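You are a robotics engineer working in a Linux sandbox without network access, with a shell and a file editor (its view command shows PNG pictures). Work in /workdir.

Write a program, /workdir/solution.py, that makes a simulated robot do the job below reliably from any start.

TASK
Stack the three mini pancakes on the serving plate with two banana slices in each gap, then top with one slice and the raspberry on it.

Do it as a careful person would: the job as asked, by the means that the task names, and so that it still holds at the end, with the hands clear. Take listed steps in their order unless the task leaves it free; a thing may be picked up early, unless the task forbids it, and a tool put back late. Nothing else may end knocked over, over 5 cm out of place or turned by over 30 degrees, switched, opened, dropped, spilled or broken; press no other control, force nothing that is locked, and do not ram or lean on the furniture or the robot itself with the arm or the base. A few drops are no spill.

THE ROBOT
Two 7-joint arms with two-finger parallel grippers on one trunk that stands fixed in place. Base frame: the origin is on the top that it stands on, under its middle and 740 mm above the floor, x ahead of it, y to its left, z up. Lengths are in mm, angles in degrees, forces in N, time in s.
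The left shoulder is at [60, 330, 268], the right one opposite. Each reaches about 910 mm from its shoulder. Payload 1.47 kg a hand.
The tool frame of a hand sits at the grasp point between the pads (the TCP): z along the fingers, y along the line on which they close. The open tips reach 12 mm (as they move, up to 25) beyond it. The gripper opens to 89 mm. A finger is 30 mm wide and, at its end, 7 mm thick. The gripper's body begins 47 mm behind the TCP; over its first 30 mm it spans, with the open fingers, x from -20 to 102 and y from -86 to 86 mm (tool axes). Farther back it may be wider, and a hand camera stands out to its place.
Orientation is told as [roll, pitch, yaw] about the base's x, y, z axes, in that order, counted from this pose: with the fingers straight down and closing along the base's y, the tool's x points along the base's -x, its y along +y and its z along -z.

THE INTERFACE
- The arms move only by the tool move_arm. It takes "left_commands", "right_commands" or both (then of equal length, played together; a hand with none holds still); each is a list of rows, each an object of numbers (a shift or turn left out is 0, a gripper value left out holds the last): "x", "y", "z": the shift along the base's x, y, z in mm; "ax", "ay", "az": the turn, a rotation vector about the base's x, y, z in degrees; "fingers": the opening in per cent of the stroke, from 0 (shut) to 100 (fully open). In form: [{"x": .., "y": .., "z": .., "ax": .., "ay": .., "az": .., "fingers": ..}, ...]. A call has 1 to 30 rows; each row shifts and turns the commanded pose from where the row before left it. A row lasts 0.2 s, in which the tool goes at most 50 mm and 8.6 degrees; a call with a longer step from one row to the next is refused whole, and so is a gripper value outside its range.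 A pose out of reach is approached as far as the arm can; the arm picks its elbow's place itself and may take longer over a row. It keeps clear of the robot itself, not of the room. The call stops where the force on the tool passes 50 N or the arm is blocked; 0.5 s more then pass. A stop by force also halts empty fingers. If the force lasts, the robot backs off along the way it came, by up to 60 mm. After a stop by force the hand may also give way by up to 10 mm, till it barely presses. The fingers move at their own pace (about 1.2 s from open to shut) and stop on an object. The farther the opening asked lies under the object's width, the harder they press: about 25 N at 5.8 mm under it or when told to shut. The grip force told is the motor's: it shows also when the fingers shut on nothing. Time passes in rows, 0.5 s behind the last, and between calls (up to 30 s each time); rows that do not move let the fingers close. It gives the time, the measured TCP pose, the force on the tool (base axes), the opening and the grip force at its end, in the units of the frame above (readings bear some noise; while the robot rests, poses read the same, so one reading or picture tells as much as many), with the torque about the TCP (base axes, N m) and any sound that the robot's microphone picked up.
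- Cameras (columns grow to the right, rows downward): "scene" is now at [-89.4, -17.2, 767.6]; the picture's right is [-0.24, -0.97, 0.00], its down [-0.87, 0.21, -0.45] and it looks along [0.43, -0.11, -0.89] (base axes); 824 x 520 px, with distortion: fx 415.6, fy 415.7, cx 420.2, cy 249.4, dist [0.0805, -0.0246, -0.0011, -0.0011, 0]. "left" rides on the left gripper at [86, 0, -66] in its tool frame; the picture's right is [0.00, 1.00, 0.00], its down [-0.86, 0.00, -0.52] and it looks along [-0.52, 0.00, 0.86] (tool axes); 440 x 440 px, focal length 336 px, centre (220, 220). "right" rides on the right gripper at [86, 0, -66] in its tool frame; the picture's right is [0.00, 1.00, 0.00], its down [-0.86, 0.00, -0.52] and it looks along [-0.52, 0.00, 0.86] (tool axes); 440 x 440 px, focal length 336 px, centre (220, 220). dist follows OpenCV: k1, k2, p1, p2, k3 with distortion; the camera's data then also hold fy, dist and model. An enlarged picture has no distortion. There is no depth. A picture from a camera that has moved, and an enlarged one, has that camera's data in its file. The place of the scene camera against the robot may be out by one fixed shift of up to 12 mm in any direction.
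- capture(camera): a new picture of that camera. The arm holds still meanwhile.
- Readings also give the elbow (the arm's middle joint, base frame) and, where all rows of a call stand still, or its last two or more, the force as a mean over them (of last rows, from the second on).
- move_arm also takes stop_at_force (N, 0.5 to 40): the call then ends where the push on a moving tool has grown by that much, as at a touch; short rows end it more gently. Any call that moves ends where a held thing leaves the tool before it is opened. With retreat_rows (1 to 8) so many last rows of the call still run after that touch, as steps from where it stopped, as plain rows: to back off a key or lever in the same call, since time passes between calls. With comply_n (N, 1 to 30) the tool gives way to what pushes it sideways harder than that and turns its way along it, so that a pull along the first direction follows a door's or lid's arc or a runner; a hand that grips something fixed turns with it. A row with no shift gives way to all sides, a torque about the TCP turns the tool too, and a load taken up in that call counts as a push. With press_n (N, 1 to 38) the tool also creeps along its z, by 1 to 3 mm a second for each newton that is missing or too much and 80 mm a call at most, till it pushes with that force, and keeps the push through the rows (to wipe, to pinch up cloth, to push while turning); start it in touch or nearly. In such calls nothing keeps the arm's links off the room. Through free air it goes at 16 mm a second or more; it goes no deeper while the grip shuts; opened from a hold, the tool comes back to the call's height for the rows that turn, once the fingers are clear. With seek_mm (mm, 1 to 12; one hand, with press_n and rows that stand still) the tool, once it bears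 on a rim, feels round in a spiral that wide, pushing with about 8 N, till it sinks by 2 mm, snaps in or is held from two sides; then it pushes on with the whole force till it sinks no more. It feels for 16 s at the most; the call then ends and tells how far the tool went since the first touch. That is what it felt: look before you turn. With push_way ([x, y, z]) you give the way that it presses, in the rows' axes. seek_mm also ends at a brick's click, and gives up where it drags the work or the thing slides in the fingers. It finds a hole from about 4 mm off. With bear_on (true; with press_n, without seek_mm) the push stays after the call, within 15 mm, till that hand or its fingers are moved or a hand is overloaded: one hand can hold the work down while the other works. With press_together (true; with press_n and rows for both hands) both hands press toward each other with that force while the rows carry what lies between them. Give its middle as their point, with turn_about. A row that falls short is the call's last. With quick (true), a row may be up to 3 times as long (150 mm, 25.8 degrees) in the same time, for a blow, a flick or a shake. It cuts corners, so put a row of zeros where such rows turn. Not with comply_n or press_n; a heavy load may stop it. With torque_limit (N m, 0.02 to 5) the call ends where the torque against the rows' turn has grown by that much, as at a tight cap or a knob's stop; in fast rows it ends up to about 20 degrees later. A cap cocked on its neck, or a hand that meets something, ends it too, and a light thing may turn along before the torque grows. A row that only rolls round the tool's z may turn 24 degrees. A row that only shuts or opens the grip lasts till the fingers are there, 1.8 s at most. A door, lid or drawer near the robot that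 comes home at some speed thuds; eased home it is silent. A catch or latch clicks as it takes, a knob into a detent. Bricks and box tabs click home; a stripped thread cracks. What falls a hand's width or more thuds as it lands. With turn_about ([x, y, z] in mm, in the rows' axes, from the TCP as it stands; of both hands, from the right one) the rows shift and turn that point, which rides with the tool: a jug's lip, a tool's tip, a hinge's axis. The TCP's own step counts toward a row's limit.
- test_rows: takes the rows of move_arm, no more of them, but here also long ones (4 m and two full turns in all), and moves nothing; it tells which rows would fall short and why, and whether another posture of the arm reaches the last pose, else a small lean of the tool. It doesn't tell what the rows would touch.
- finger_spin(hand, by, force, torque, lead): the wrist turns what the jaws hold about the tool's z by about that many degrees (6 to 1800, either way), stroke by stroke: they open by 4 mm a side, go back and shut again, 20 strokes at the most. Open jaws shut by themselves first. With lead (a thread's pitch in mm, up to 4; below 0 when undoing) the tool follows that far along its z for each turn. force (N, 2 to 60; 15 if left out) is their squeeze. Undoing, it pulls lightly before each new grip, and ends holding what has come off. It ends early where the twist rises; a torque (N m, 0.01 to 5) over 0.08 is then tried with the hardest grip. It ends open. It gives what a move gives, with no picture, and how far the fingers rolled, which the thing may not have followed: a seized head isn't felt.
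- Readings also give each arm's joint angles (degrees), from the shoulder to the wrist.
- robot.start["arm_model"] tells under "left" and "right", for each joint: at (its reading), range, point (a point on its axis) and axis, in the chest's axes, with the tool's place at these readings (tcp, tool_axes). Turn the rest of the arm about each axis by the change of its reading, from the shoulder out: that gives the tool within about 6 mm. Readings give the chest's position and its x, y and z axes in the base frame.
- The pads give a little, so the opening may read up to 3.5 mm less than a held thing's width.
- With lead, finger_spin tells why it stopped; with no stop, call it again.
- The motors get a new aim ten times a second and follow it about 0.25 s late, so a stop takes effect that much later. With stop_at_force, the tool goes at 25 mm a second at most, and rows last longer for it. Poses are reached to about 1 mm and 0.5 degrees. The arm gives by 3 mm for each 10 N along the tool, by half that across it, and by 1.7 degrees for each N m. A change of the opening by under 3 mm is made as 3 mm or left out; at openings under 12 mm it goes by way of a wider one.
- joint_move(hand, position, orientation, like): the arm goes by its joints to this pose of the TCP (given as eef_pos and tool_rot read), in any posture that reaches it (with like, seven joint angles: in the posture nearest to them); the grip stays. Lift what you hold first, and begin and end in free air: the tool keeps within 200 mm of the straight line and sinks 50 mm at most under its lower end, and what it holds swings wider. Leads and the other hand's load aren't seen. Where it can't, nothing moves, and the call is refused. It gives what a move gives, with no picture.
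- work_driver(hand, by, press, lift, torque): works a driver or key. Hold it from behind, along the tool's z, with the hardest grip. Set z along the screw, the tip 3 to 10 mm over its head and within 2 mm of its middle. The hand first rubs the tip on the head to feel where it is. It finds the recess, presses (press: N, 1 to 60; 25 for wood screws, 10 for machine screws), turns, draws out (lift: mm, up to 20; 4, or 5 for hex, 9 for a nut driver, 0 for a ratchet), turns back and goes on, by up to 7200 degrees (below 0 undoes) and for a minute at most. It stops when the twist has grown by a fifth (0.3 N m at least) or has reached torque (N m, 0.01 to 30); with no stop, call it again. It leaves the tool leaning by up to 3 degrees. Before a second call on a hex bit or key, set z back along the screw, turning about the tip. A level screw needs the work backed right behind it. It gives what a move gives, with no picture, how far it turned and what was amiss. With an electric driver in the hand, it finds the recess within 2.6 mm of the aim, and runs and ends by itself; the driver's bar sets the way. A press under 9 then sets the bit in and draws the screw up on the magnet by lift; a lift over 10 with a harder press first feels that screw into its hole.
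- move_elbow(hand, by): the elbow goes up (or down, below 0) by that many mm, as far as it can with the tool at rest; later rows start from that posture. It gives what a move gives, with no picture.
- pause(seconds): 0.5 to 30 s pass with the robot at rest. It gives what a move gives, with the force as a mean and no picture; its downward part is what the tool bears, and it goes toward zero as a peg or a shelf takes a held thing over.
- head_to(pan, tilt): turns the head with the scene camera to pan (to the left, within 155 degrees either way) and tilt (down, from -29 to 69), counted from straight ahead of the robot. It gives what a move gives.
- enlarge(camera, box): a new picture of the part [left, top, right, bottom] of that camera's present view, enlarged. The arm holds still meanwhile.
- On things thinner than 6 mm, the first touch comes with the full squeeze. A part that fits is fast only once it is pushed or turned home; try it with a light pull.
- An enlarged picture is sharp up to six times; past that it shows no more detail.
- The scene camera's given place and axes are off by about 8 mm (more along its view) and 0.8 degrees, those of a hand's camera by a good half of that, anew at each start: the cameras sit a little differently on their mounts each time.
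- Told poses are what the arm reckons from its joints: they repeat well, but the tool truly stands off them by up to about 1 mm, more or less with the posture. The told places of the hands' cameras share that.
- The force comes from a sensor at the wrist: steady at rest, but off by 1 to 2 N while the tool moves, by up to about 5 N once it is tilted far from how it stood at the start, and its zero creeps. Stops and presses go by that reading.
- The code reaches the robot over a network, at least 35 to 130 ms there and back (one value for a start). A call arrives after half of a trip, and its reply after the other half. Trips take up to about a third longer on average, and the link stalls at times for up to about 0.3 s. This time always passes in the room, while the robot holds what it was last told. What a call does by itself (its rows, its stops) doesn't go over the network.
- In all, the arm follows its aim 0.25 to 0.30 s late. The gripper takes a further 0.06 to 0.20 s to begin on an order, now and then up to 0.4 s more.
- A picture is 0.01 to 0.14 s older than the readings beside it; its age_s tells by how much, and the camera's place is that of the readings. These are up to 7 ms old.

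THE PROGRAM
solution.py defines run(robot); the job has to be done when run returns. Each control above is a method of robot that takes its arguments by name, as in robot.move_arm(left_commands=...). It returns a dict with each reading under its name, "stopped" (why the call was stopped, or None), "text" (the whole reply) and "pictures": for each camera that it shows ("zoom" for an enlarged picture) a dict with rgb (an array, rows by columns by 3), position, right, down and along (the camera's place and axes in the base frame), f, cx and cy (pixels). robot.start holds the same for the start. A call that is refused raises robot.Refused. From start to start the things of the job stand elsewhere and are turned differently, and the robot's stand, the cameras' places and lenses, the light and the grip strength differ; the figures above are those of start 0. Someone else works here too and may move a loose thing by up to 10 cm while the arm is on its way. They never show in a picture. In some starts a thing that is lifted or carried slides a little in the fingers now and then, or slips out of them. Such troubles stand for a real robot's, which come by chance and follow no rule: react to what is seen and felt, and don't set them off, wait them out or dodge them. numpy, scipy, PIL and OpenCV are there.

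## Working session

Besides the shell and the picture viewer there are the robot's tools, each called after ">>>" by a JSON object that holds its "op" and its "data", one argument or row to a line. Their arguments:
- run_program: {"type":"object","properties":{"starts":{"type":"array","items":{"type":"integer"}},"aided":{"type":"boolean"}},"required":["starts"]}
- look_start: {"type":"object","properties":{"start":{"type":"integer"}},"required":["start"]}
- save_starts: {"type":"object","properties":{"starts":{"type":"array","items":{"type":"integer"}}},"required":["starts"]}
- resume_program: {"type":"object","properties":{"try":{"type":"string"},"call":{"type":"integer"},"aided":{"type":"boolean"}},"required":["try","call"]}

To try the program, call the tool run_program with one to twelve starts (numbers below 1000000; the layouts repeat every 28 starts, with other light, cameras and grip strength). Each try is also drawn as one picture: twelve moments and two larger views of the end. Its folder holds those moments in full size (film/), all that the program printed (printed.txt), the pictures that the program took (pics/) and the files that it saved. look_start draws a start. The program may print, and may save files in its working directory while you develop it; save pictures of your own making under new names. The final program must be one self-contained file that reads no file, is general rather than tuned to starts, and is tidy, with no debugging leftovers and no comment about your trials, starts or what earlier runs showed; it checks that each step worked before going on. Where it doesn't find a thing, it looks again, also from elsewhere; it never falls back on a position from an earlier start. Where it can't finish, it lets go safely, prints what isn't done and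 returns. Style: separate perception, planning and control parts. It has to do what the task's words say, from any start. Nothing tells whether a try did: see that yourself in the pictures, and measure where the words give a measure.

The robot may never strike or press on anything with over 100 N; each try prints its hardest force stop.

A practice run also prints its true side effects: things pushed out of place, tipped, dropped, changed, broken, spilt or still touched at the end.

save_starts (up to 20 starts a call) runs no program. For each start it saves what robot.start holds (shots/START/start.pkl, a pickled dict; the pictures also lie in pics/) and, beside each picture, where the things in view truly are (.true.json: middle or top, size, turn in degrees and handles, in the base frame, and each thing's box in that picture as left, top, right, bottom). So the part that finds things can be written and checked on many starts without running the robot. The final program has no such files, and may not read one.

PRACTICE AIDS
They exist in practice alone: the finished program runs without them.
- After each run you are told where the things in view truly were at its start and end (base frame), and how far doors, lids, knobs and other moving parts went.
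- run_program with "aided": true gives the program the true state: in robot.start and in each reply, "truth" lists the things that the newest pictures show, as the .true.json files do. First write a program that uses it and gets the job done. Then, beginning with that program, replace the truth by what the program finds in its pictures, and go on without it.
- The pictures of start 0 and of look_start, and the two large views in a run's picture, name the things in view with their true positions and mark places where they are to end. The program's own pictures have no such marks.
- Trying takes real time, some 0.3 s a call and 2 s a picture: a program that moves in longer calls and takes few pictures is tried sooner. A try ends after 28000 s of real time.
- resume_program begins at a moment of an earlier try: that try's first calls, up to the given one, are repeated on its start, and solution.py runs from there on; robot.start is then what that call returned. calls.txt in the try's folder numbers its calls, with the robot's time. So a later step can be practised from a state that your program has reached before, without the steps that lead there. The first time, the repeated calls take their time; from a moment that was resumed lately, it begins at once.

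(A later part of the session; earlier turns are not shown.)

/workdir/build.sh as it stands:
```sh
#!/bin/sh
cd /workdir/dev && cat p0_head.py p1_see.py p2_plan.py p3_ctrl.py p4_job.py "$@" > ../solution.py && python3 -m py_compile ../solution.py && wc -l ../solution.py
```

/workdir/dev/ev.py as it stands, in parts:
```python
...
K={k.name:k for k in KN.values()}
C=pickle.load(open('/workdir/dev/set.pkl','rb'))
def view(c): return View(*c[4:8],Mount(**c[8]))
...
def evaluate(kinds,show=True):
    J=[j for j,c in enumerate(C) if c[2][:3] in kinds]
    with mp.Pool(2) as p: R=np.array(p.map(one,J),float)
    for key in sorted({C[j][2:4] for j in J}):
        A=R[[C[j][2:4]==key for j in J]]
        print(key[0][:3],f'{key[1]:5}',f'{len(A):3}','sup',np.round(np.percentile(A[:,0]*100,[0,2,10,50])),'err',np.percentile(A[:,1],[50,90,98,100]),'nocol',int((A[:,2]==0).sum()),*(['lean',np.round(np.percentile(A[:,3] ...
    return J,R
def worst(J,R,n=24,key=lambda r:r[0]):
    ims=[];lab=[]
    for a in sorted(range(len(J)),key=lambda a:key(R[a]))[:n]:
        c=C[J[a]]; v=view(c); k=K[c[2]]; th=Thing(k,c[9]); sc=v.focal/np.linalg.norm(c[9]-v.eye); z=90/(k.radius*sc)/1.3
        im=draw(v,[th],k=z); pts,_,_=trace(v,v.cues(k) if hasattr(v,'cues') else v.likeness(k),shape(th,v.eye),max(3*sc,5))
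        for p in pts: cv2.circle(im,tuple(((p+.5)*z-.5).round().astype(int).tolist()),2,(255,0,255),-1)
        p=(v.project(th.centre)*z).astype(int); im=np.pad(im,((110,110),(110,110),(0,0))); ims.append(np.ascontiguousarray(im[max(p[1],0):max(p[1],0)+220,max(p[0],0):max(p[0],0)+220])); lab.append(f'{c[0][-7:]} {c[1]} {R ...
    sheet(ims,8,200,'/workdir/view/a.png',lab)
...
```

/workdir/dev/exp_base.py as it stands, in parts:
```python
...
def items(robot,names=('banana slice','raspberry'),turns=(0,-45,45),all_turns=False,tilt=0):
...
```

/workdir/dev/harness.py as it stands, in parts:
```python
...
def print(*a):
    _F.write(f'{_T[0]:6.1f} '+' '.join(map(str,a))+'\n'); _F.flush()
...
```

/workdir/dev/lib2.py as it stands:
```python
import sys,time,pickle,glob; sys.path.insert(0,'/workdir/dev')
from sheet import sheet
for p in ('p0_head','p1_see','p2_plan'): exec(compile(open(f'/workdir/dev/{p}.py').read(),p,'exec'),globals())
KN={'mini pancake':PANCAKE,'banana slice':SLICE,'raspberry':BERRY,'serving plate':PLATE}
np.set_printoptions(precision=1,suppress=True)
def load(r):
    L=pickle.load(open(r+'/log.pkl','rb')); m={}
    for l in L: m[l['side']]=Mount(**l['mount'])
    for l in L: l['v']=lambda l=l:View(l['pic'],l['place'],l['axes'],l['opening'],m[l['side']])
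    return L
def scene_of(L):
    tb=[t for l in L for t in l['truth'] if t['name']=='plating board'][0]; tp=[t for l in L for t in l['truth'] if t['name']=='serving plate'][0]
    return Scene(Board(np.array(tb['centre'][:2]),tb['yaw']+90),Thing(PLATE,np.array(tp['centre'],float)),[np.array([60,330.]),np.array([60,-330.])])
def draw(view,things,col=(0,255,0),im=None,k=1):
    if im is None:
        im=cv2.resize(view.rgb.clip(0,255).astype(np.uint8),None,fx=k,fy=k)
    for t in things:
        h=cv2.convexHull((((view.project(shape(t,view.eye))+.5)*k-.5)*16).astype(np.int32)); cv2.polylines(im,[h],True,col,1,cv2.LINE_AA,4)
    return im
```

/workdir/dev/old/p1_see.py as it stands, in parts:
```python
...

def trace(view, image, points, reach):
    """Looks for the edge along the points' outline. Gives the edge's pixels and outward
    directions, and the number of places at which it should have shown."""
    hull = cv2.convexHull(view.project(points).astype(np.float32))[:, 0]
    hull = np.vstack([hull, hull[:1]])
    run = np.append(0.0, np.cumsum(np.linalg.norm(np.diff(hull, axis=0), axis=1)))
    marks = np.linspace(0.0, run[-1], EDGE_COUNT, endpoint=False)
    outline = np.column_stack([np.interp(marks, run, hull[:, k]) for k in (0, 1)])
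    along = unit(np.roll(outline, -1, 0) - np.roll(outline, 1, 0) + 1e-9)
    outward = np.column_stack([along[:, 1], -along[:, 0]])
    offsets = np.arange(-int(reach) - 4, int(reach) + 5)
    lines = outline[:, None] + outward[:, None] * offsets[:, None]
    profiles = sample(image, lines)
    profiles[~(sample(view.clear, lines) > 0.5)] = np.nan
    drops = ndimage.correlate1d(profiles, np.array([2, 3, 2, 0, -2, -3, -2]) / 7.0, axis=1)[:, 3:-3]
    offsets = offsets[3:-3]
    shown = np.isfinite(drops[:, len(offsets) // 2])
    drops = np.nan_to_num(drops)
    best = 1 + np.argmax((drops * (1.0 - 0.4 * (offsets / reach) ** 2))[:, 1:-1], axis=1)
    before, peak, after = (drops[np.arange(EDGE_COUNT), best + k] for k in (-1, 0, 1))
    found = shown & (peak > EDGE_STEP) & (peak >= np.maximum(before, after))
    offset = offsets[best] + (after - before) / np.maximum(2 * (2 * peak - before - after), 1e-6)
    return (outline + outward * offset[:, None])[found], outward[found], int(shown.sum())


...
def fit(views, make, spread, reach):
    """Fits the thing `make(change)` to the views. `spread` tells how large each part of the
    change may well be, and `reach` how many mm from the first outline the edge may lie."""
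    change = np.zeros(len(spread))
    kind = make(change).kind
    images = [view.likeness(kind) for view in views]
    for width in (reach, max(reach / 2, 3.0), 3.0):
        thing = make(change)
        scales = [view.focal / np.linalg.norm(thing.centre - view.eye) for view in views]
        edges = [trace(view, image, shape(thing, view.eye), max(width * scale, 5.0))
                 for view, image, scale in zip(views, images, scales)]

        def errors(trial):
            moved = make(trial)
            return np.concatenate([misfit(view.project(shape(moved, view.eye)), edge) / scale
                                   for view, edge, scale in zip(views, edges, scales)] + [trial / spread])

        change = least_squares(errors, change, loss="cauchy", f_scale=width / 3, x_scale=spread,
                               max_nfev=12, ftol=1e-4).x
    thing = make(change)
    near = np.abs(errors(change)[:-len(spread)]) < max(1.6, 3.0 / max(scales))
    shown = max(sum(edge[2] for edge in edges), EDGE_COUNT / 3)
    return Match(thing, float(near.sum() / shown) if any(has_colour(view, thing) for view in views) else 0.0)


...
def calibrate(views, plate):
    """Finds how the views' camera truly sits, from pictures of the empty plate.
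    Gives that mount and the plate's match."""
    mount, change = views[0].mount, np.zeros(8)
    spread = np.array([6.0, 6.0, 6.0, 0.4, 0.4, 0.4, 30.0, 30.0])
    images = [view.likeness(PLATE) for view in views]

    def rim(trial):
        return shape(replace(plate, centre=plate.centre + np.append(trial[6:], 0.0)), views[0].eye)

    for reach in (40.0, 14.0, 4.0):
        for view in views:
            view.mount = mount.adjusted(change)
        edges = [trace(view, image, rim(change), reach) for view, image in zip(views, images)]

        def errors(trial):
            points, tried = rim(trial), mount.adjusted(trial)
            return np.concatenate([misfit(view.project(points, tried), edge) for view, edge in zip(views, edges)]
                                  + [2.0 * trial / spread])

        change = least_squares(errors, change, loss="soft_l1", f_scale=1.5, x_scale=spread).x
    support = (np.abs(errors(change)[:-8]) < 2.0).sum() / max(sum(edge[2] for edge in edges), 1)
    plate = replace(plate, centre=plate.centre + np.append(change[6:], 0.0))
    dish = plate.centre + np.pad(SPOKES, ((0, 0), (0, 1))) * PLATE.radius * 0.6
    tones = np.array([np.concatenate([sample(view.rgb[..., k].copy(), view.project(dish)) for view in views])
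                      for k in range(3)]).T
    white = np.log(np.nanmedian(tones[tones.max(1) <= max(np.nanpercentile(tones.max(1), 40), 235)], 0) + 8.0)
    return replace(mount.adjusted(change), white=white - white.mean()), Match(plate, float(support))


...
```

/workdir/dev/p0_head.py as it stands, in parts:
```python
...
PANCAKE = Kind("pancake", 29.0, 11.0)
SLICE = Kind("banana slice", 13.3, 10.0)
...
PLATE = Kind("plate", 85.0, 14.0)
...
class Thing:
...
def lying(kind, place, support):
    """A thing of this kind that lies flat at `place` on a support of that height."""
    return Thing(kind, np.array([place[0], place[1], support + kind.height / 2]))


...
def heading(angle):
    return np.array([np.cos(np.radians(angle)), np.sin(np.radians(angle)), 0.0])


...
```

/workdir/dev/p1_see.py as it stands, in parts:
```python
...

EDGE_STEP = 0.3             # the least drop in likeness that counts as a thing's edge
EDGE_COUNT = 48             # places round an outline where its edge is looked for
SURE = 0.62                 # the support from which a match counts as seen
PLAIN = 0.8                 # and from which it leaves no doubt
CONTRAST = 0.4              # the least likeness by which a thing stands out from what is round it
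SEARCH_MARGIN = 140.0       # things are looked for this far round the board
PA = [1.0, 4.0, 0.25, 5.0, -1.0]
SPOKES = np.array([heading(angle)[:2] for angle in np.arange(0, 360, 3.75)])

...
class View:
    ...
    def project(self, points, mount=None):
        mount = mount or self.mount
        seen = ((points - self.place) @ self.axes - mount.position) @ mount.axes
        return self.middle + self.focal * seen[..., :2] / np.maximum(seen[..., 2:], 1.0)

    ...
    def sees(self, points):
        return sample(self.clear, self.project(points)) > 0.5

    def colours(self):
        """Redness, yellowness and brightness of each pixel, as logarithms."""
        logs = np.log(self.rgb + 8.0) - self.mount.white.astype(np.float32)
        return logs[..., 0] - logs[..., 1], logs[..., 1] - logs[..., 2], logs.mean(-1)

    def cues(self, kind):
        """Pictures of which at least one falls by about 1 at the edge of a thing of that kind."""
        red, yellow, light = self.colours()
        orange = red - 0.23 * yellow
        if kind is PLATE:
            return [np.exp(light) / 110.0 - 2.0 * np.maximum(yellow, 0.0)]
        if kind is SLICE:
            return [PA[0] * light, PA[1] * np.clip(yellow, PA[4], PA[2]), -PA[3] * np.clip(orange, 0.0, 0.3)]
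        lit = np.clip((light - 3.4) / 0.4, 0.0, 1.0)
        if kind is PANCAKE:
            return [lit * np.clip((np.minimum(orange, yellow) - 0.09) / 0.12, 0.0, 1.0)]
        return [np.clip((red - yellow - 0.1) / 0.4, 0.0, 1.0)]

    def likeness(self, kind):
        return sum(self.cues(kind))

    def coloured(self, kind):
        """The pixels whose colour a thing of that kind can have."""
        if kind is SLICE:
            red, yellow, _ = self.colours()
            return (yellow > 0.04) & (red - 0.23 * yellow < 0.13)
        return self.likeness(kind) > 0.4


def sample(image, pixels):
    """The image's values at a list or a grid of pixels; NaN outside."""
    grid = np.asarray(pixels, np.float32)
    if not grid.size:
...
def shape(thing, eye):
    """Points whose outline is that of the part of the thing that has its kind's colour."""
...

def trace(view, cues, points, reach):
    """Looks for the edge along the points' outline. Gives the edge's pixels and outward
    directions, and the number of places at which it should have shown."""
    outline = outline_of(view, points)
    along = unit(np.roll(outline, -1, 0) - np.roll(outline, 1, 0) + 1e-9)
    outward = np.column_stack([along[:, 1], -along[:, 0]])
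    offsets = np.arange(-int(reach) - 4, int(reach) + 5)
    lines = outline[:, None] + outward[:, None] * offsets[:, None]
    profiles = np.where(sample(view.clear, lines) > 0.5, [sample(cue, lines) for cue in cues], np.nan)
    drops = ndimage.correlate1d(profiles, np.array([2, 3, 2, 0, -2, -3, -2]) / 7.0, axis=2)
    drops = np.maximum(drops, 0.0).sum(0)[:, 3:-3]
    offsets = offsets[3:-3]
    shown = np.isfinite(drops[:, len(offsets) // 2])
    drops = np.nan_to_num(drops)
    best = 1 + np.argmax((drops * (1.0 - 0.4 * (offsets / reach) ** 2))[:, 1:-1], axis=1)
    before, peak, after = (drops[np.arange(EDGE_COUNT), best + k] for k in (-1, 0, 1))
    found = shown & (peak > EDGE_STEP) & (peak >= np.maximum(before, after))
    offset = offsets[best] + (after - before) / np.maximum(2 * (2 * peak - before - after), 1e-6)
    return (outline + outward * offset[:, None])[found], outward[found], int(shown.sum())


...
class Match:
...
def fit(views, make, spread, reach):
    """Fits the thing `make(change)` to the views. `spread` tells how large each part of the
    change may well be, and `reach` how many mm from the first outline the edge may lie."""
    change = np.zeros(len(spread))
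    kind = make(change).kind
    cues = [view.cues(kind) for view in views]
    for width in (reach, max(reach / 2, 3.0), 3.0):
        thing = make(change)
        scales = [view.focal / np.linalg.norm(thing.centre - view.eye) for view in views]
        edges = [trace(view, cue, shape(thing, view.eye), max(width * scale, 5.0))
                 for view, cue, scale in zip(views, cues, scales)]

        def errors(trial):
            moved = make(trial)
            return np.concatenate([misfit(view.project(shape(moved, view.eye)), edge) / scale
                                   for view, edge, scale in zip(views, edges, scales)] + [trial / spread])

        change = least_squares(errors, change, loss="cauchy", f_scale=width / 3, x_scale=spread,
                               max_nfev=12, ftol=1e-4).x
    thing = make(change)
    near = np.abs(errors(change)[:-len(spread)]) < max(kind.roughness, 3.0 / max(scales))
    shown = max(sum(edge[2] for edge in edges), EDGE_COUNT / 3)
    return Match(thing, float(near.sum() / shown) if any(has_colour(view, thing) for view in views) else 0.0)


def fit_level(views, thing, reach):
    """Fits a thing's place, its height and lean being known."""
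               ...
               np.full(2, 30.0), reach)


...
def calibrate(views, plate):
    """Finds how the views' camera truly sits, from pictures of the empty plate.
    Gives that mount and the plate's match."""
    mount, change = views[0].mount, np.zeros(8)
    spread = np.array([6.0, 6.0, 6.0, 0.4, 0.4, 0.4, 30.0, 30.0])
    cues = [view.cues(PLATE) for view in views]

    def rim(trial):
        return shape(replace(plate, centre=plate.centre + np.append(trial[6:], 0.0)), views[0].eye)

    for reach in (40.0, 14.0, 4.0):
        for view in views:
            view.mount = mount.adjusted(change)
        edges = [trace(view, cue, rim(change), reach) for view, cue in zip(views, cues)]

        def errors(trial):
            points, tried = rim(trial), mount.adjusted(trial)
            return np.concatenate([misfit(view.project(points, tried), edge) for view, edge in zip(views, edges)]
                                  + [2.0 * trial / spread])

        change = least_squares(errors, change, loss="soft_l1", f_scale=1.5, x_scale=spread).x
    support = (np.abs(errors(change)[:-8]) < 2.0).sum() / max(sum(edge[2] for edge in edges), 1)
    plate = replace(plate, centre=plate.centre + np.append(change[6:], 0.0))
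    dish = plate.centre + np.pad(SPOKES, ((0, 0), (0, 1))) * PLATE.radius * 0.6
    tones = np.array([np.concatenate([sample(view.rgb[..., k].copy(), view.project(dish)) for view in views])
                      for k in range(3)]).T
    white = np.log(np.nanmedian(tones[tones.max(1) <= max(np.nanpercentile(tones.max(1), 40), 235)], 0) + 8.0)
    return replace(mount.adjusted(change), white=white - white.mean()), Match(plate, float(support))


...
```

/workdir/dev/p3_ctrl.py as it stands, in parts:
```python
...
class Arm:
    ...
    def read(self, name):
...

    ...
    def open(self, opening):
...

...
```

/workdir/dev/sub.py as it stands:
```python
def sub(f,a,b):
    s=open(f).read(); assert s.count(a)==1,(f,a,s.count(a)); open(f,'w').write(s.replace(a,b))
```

View /workdir/view/a.png

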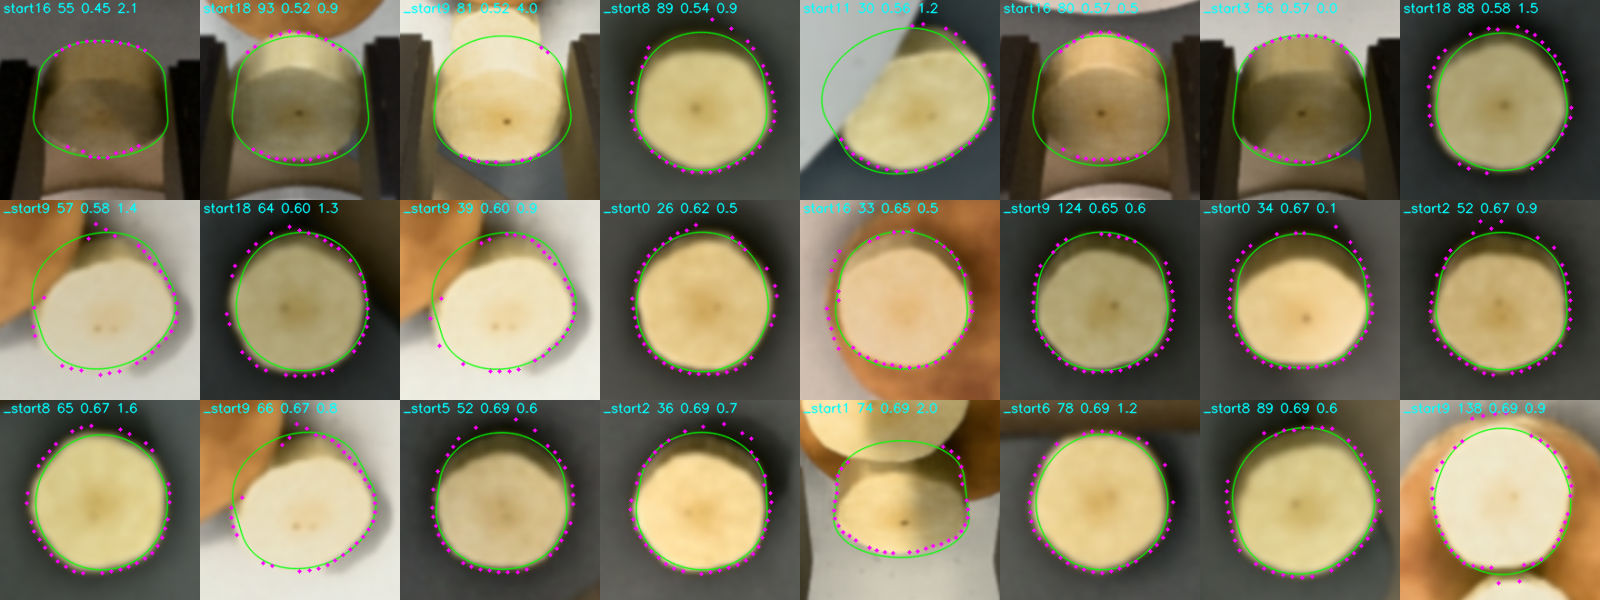

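```bash
cd /workdir/dev && python3 - <<'E'
from sub import sub
sub('p1_see.py','''            return [PA[0] * light, PA[1] * np.clip(yellow, PA[4], PA[2]), -PA[3] * np.clip(orange, 0.0, 0.3)]
''','''            return [light + PA[0] * np.minimum(yellow, 0.25) - 5.0 * np.clip(orange, PA[3], 0.3),
                    PA[1] * np.clip(yellow, -0.2, 0.25) * np.clip((light - PA[2]) / 0.3, 0, 1) + PA[1] * 0.25 * (1 - np.clip((light - PA[2]) / 0.3, 0, 1))]
''')
sub('p1_see.py','np.maximum(drops, 0.0).sum(0)[:, 3:-3]','drops.max(0)[:, 3:-3]')
sub('p1_see.py','return sum(self.cues(kind))','return self.cues(kind)[0]')
E
cat > t13.py <<'E'
import ev,lib2; from ev import *
def neg(j):
    c=C[j]; v=view(c); k=K[c[2]]
    if c[3]=='plate' and k is PANCAKE: th=lying(SLICE,c[9]+heading(j*77)*(48+j%30),19)
    elif c[3]=='wood': th=lying(SLICE,c[9]+heading(90*np.sign(c[9][1])+j%60-30)*(k.radius+30),0)
    else: return None
    if not v.sees(shape(th,v.eye)).all(): return None
    return c[3]=='wood',fit_level([v],th,8.).support
for es,*pa in eval(sys.argv[1]):
    PA[:]=pa; lib2.EDGE_STEP=es; print(es,pa); J,R=evaluate(['ban'])
    with mp.Pool(2) as p: N=np.array([n for n in p.map(neg,range(len(C))) if n])
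    print('  neg plate',np.sort(N[N[:,0]==0,1]*100)[-6:].round(),'wood',np.sort(N[N[:,0]==1,1]*100)[-6:].round())
worst(J,R)
E
python3 t13.py "[(.3,4,0,4,0),(.2,4,0,4,0),(.2,3,0,4,0.04),(.3,3,7,4,.04),(.3,4,7,3.8,.04),(.2,3,5,3.8,.04)]"
```

```text
0.3 [4, 0, 4, 0]
ban board 189 sup [65. 77. 85. 96.] err [0.5 1.1 1.4 2. ] nocol 0
ban held  189 sup [57. 61. 82. 96.] err [0.5 1.2 1.6 4.6] nocol 0 lean [ 2.  3. 27.] slid 4
ban plate  27 sup [56. 56. 59. 88.] err [0.8 1.3 1.5 1.6] nocol 0
ban stack 189 sup [56. 73. 85. 94.] err [0.6 1.1 1.6 3. ] nocol 0
ban wood   61 sup [81. 82. 85. 94.] err [0.7 1.3 1.5 1.8] nocol 0
  neg plate [0. 0. 0. 0. 0. 8.] wood [15. 17. 17. 19. 19. 21.]
0.2 [4, 0, 4, 0]
ban board 189 sup [62. 77. 85. 96.] err [0.5 1.1 1.4 2. ] nocol 0
ban held  189 sup [52. 75. 88. 96.] err [0.5 1.2 1.7 5.1] nocol 0 lean [ 2.  3. 27.] slid 5
ban plate  27 sup [67. 67. 74. 88.] err [0.8 1.3 1.4 1.5] nocol 0
ban stack 189 sup [56. 73. 85. 94.] err [0.6 1.1 1.6 3. ] nocol 0
ban wood   61 sup [81. 82. 85. 94.] err [0.7 1.3 1.5 1.8] nocol 0
  neg plate [0. 0. 0. 0. 0. 6.] wood [15. 15. 17. 18. 19. 27.]
0.2 [3, 0, 4, 0.04]
ban board 189 sup [60. 81. 88. 96.] err [0.5 1.1 1.3 2. ] nocol 0
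ban held  189 sup [57. 63. 81. 96.] err [0.5 1.3 1.9 5.3] nocol 0 lean [ 2.  3. 26.] slid 6
ban plate  27 sup [50. 51. 61. 85.] err [0.9 1.4 2.9 4.5] nocol 0
ban stack 189 sup [54. 71. 88. 94.] err [0.6 1.1 1.7 3.4] nocol 0
ban wood   61 sup [77. 86. 88. 94.] err [0.7 1.2 1.5 1.7] nocol 0
  neg plate [0. 0. 0. 0. 0. 8.] wood [15. 18. 19. 19. 23. 25.]
0.3 [3, 7, 4, 0.04]
ban board 189 sup [54. 71. 79. 92.] err [0.5 1.2 1.6 5.2] nocol 0
ban held  189 sup [43. 66. 83. 96.] err [0.6 1.5 2.5 5.1] nocol 0 lean [ 2.  6. 33.] slid 16
ban plate  27 sup [69. 69. 71. 85.] err [0.8 1.3 1.4 1.5] nocol 0
ban stack 189 sup [52. 66. 75. 90.] err [0.6 1.1 1.8 3.2] nocol 0
ban wood   61 sup [77. 81. 85. 94.] err [0.7 1.2 1.5 1.7] nocol 0
  neg plate [ 0.  0.  0.  0.  0. 12.] wood [17. 17. 18. 19. 19. 21.]
0.3 [4, 7, 3.8, 0.04]
ban board 189 sup [69. 73. 81. 92.] err [0.6 1.1 1.5 2. ] nocol 0
ban held  189 sup [50. 64. 83. 96.] err [0.6 1.5 2.5 5.1] nocol 0 lean [ 2. 10. 33.] slid 17
ban plate  27 sup [69. 70. 75. 90.] err [0.8 1.3 1.5 1.6] nocol 0
ban stack 189 sup [52. 65. 75. 90.] err [0.6 1.1 1.9 3.3] nocol 0
ban wood   61 sup [77. 82. 85. 94.] err [0.7 1.3 1.5 1.7] nocol 0
  neg plate [0. 0. 0. 0. 0. 0.] wood [17. 17. 17. 17. 19. 21.]
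0.2 [3, 5, 3.8, 0.04]
ban board 189 sup [67. 79. 88. 94.] err [0.5 1.1 1.4 2. ] nocol 0
ban held  189 sup [43. 65. 83. 96.] err [0.6 1.4 2.5 5.1] nocol 0 lean [ 2.  4. 33.] slid 14
ban plate  27 sup [73. 73. 74. 90.] err [0.8 1.3 1.3 1.4] nocol 0
ban stack 189 sup [54. 71. 81. 92.] err [0.6 1.1 1.8 3.5] nocol 0
ban wood   61 sup [77. 85. 90. 94.] err [0.7 1.2 1.5 1.7] nocol 0
  neg plate [0. 0. 0. 0. 0. 8.] wood [17. 19. 19. 21. 21. 23.]
```

```bash
cd /workdir/dev && python3 - <<'E'
from sub import sub
import re
s=open('p1_see.py').read()
a=s.index('    def cues(self, kind):'); b=s.index('    def coloured(self, kind):')
s=s[:a]+'''    def likeness(self, kind):
        """A picture in which things of that kind stand out by about 1 from all else."""
        red, yellow, light = self.colours()
        orange = red - 0.23 * yellow
        if kind is PLATE:
            return np.exp(light) / 110.0 - 2.0 * np.maximum(yellow, 0.0)
        if kind is SLICE:
            return light + 4.0 * np.minimum(yellow, 0.25) - 5.0 * np.clip(orange, 0.0, 0.3)
        lit = np.clip((light - 3.4) / 0.4, 0.0, 1.0)
        if kind is PANCAKE:
            return lit * np.clip((np.minimum(orange, yellow) - 0.09) / 0.12, 0.0, 1.0)
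        return np.clip((red - yellow - 0.1) / 0.4, 0.0, 1.0)

'''+s[b:]
open('p1_see.py','w').write(s)
f='p1_see.py'
sub(f,'PA = [1.0, 4.0, 0.25, 5.0, -1.0]\n','')
sub(f,'def trace(view, cues, points, reach):','def trace(view, image, points, reach):')
sub(f,'''    profiles = np.where(sample(view.clear, lines) > 0.5, [sample(cue, lines) for cue in cues], np.nan)
    drops = ndimage.correlate1d(profiles, np.array([2, 3, 2, 0, -2, -3, -2]) / 7.0, axis=2)
    drops = drops.max(0)[:, 3:-3]
''','''    profiles = np.where(sample(view.clear, lines) > 0.5, sample(image, lines), np.nan)
    drops = ndimage.correlate1d(profiles, np.array([2, 3, 2, 0, -2, -3, -2]) / 7.0, axis=1)[:, 3:-3]
''')
sub(f,'    cues = [view.cues(kind) for view in views]\n','    images = [view.likeness(kind) for view in views]\n')
sub(f,'''[trace(view, cue, shape(thing, view.eye), max(width * scale, 5.0))
                 for view, cue, scale in zip(views, cues, scales)]''','''[trace(view, image, shape(thing, view.eye), max(width * scale, 5.0))
                 for view, image, scale in zip(views, images, scales)]''')
sub(f,'    cues = [view.cues(PLATE) for view in views]\n','    images = [view.likeness(PLATE) for view in views]\n')
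sub(f,'[trace(view, cue, rim(change), reach) for view, cue in zip(views, cues)]','[trace(view, image, rim(change), reach) for view, image in zip(views, images)]')
sub(f,'EDGE_STEP = 0.3 ','EDGE_STEP = 0.2 ')
sub(f,'''SURE = 0.62                 # the support from which a match counts as seen
''','''SEEN = 0.5                  # the support from which a thing counts as seen where it is expected
SURE = 0.62                 # from which it counts as found anywhere
''')
E
cat > t14.py <<'E'
from ev import *
R={}
for c in C:
    v=view(c); k=K[c[2]]; red,yel,light=v.colours(); ins=(shape(Thing(k,c[9]),v.eye)-c[9])*.6+c[9]; px=v.project(ins[v.sees(ins)])
    if len(px)>20: R.setdefault(c[2],[]).append([np.median(sample(x,px)) for x in(red-.23*yel,yel,light,red-yel)])
for k,A in R.items(): print(k,'orange/yellow/light/red-yel\n',np.round(np.percentile(A,[0,1,10,50,90,99,100],axis=0).T*100).astype(int))
E
python3 t14.py; python3 ev.py ban,pan,ras
```

```text
pancake orange/yellow/light/red-yel
 [[ 20  21  22  24  25  28  29]
 [ 31  41  46  56  73  90  99]
 [389 404 433 466 494 514 522]
 [-55 -47 -33 -18 -11  -6  -1]]
banana slice orange/yellow/light/red-yel
 [[-10  -4   1   2   3   6   9]
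 [ 10  12  20  28  36  46  53]
 [419 435 470 520 541 547 549]
 [-41 -36 -26 -20 -13  -7  -5]]
raspberry orange/yellow/light/red-yel
 [[ 86 107 136 162 186 194 197]
 [-59 -55 -47 -34 -21 -11  -6]
 [288 296 325 398 444 475 490]
 [ 96 119 155 189 217 232 238]]
ban board 189 sup [62. 77. 85. 96.] err [0.5 1.1 1.4 2. ] nocol 0
ban held  189 sup [52. 75. 88. 96.] err [0.5 1.2 1.7 5.1] nocol 0 lean [ 2.  3. 27.] slid 5
ban plate  27 sup [67. 67. 74. 88.] err [0.8 1.3 1.4 1.5] nocol 0
ban stack 189 sup [56. 73. 85. 94.] err [0.6 1.1 1.6 3. ] nocol 0
ban wood   61 sup [81. 82. 85. 94.] err [0.7 1.3 1.5 1.8] nocol 0
pan board 174 sup [71. 78. 83. 92.] err [0.8 1.6 2.1 5. ] nocol 0
pan held  188 sup [59. 81. 91. 97.] err [0.9 1.8 2.2 3.9] nocol 0 lean [2. 3. 5.] slid 0
pan plate 105 sup [79. 81. 88. 94.] err [0.8 1.3 1.7 2.1] nocol 0
pan stack 150 sup [73. 79. 88. 94.] err [0.7 1.2 1.5 1.9] nocol 0
pan wood   57 sup [79. 81. 85. 92.] err [0.8 1.5 1.7 1.8] nocol 0
ras board 127 sup [60. 78. 84. 92.] err [1.1 1.9 2.5 3.2] nocol 0
ras held   51 sup [84. 85. 89. 95.] err [1.4 3.  3.7 4.1] nocol 0 lean [0. 0. 0.] slid 0
ras stack  34 sup [79. 79. 84. 90.] err [0.8 2.6 3.  3.1] nocol 0
ras wood   31 sup [73. 79. 85. 92.] err [2.3 3.4 4.  4.1] nocol 0
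```

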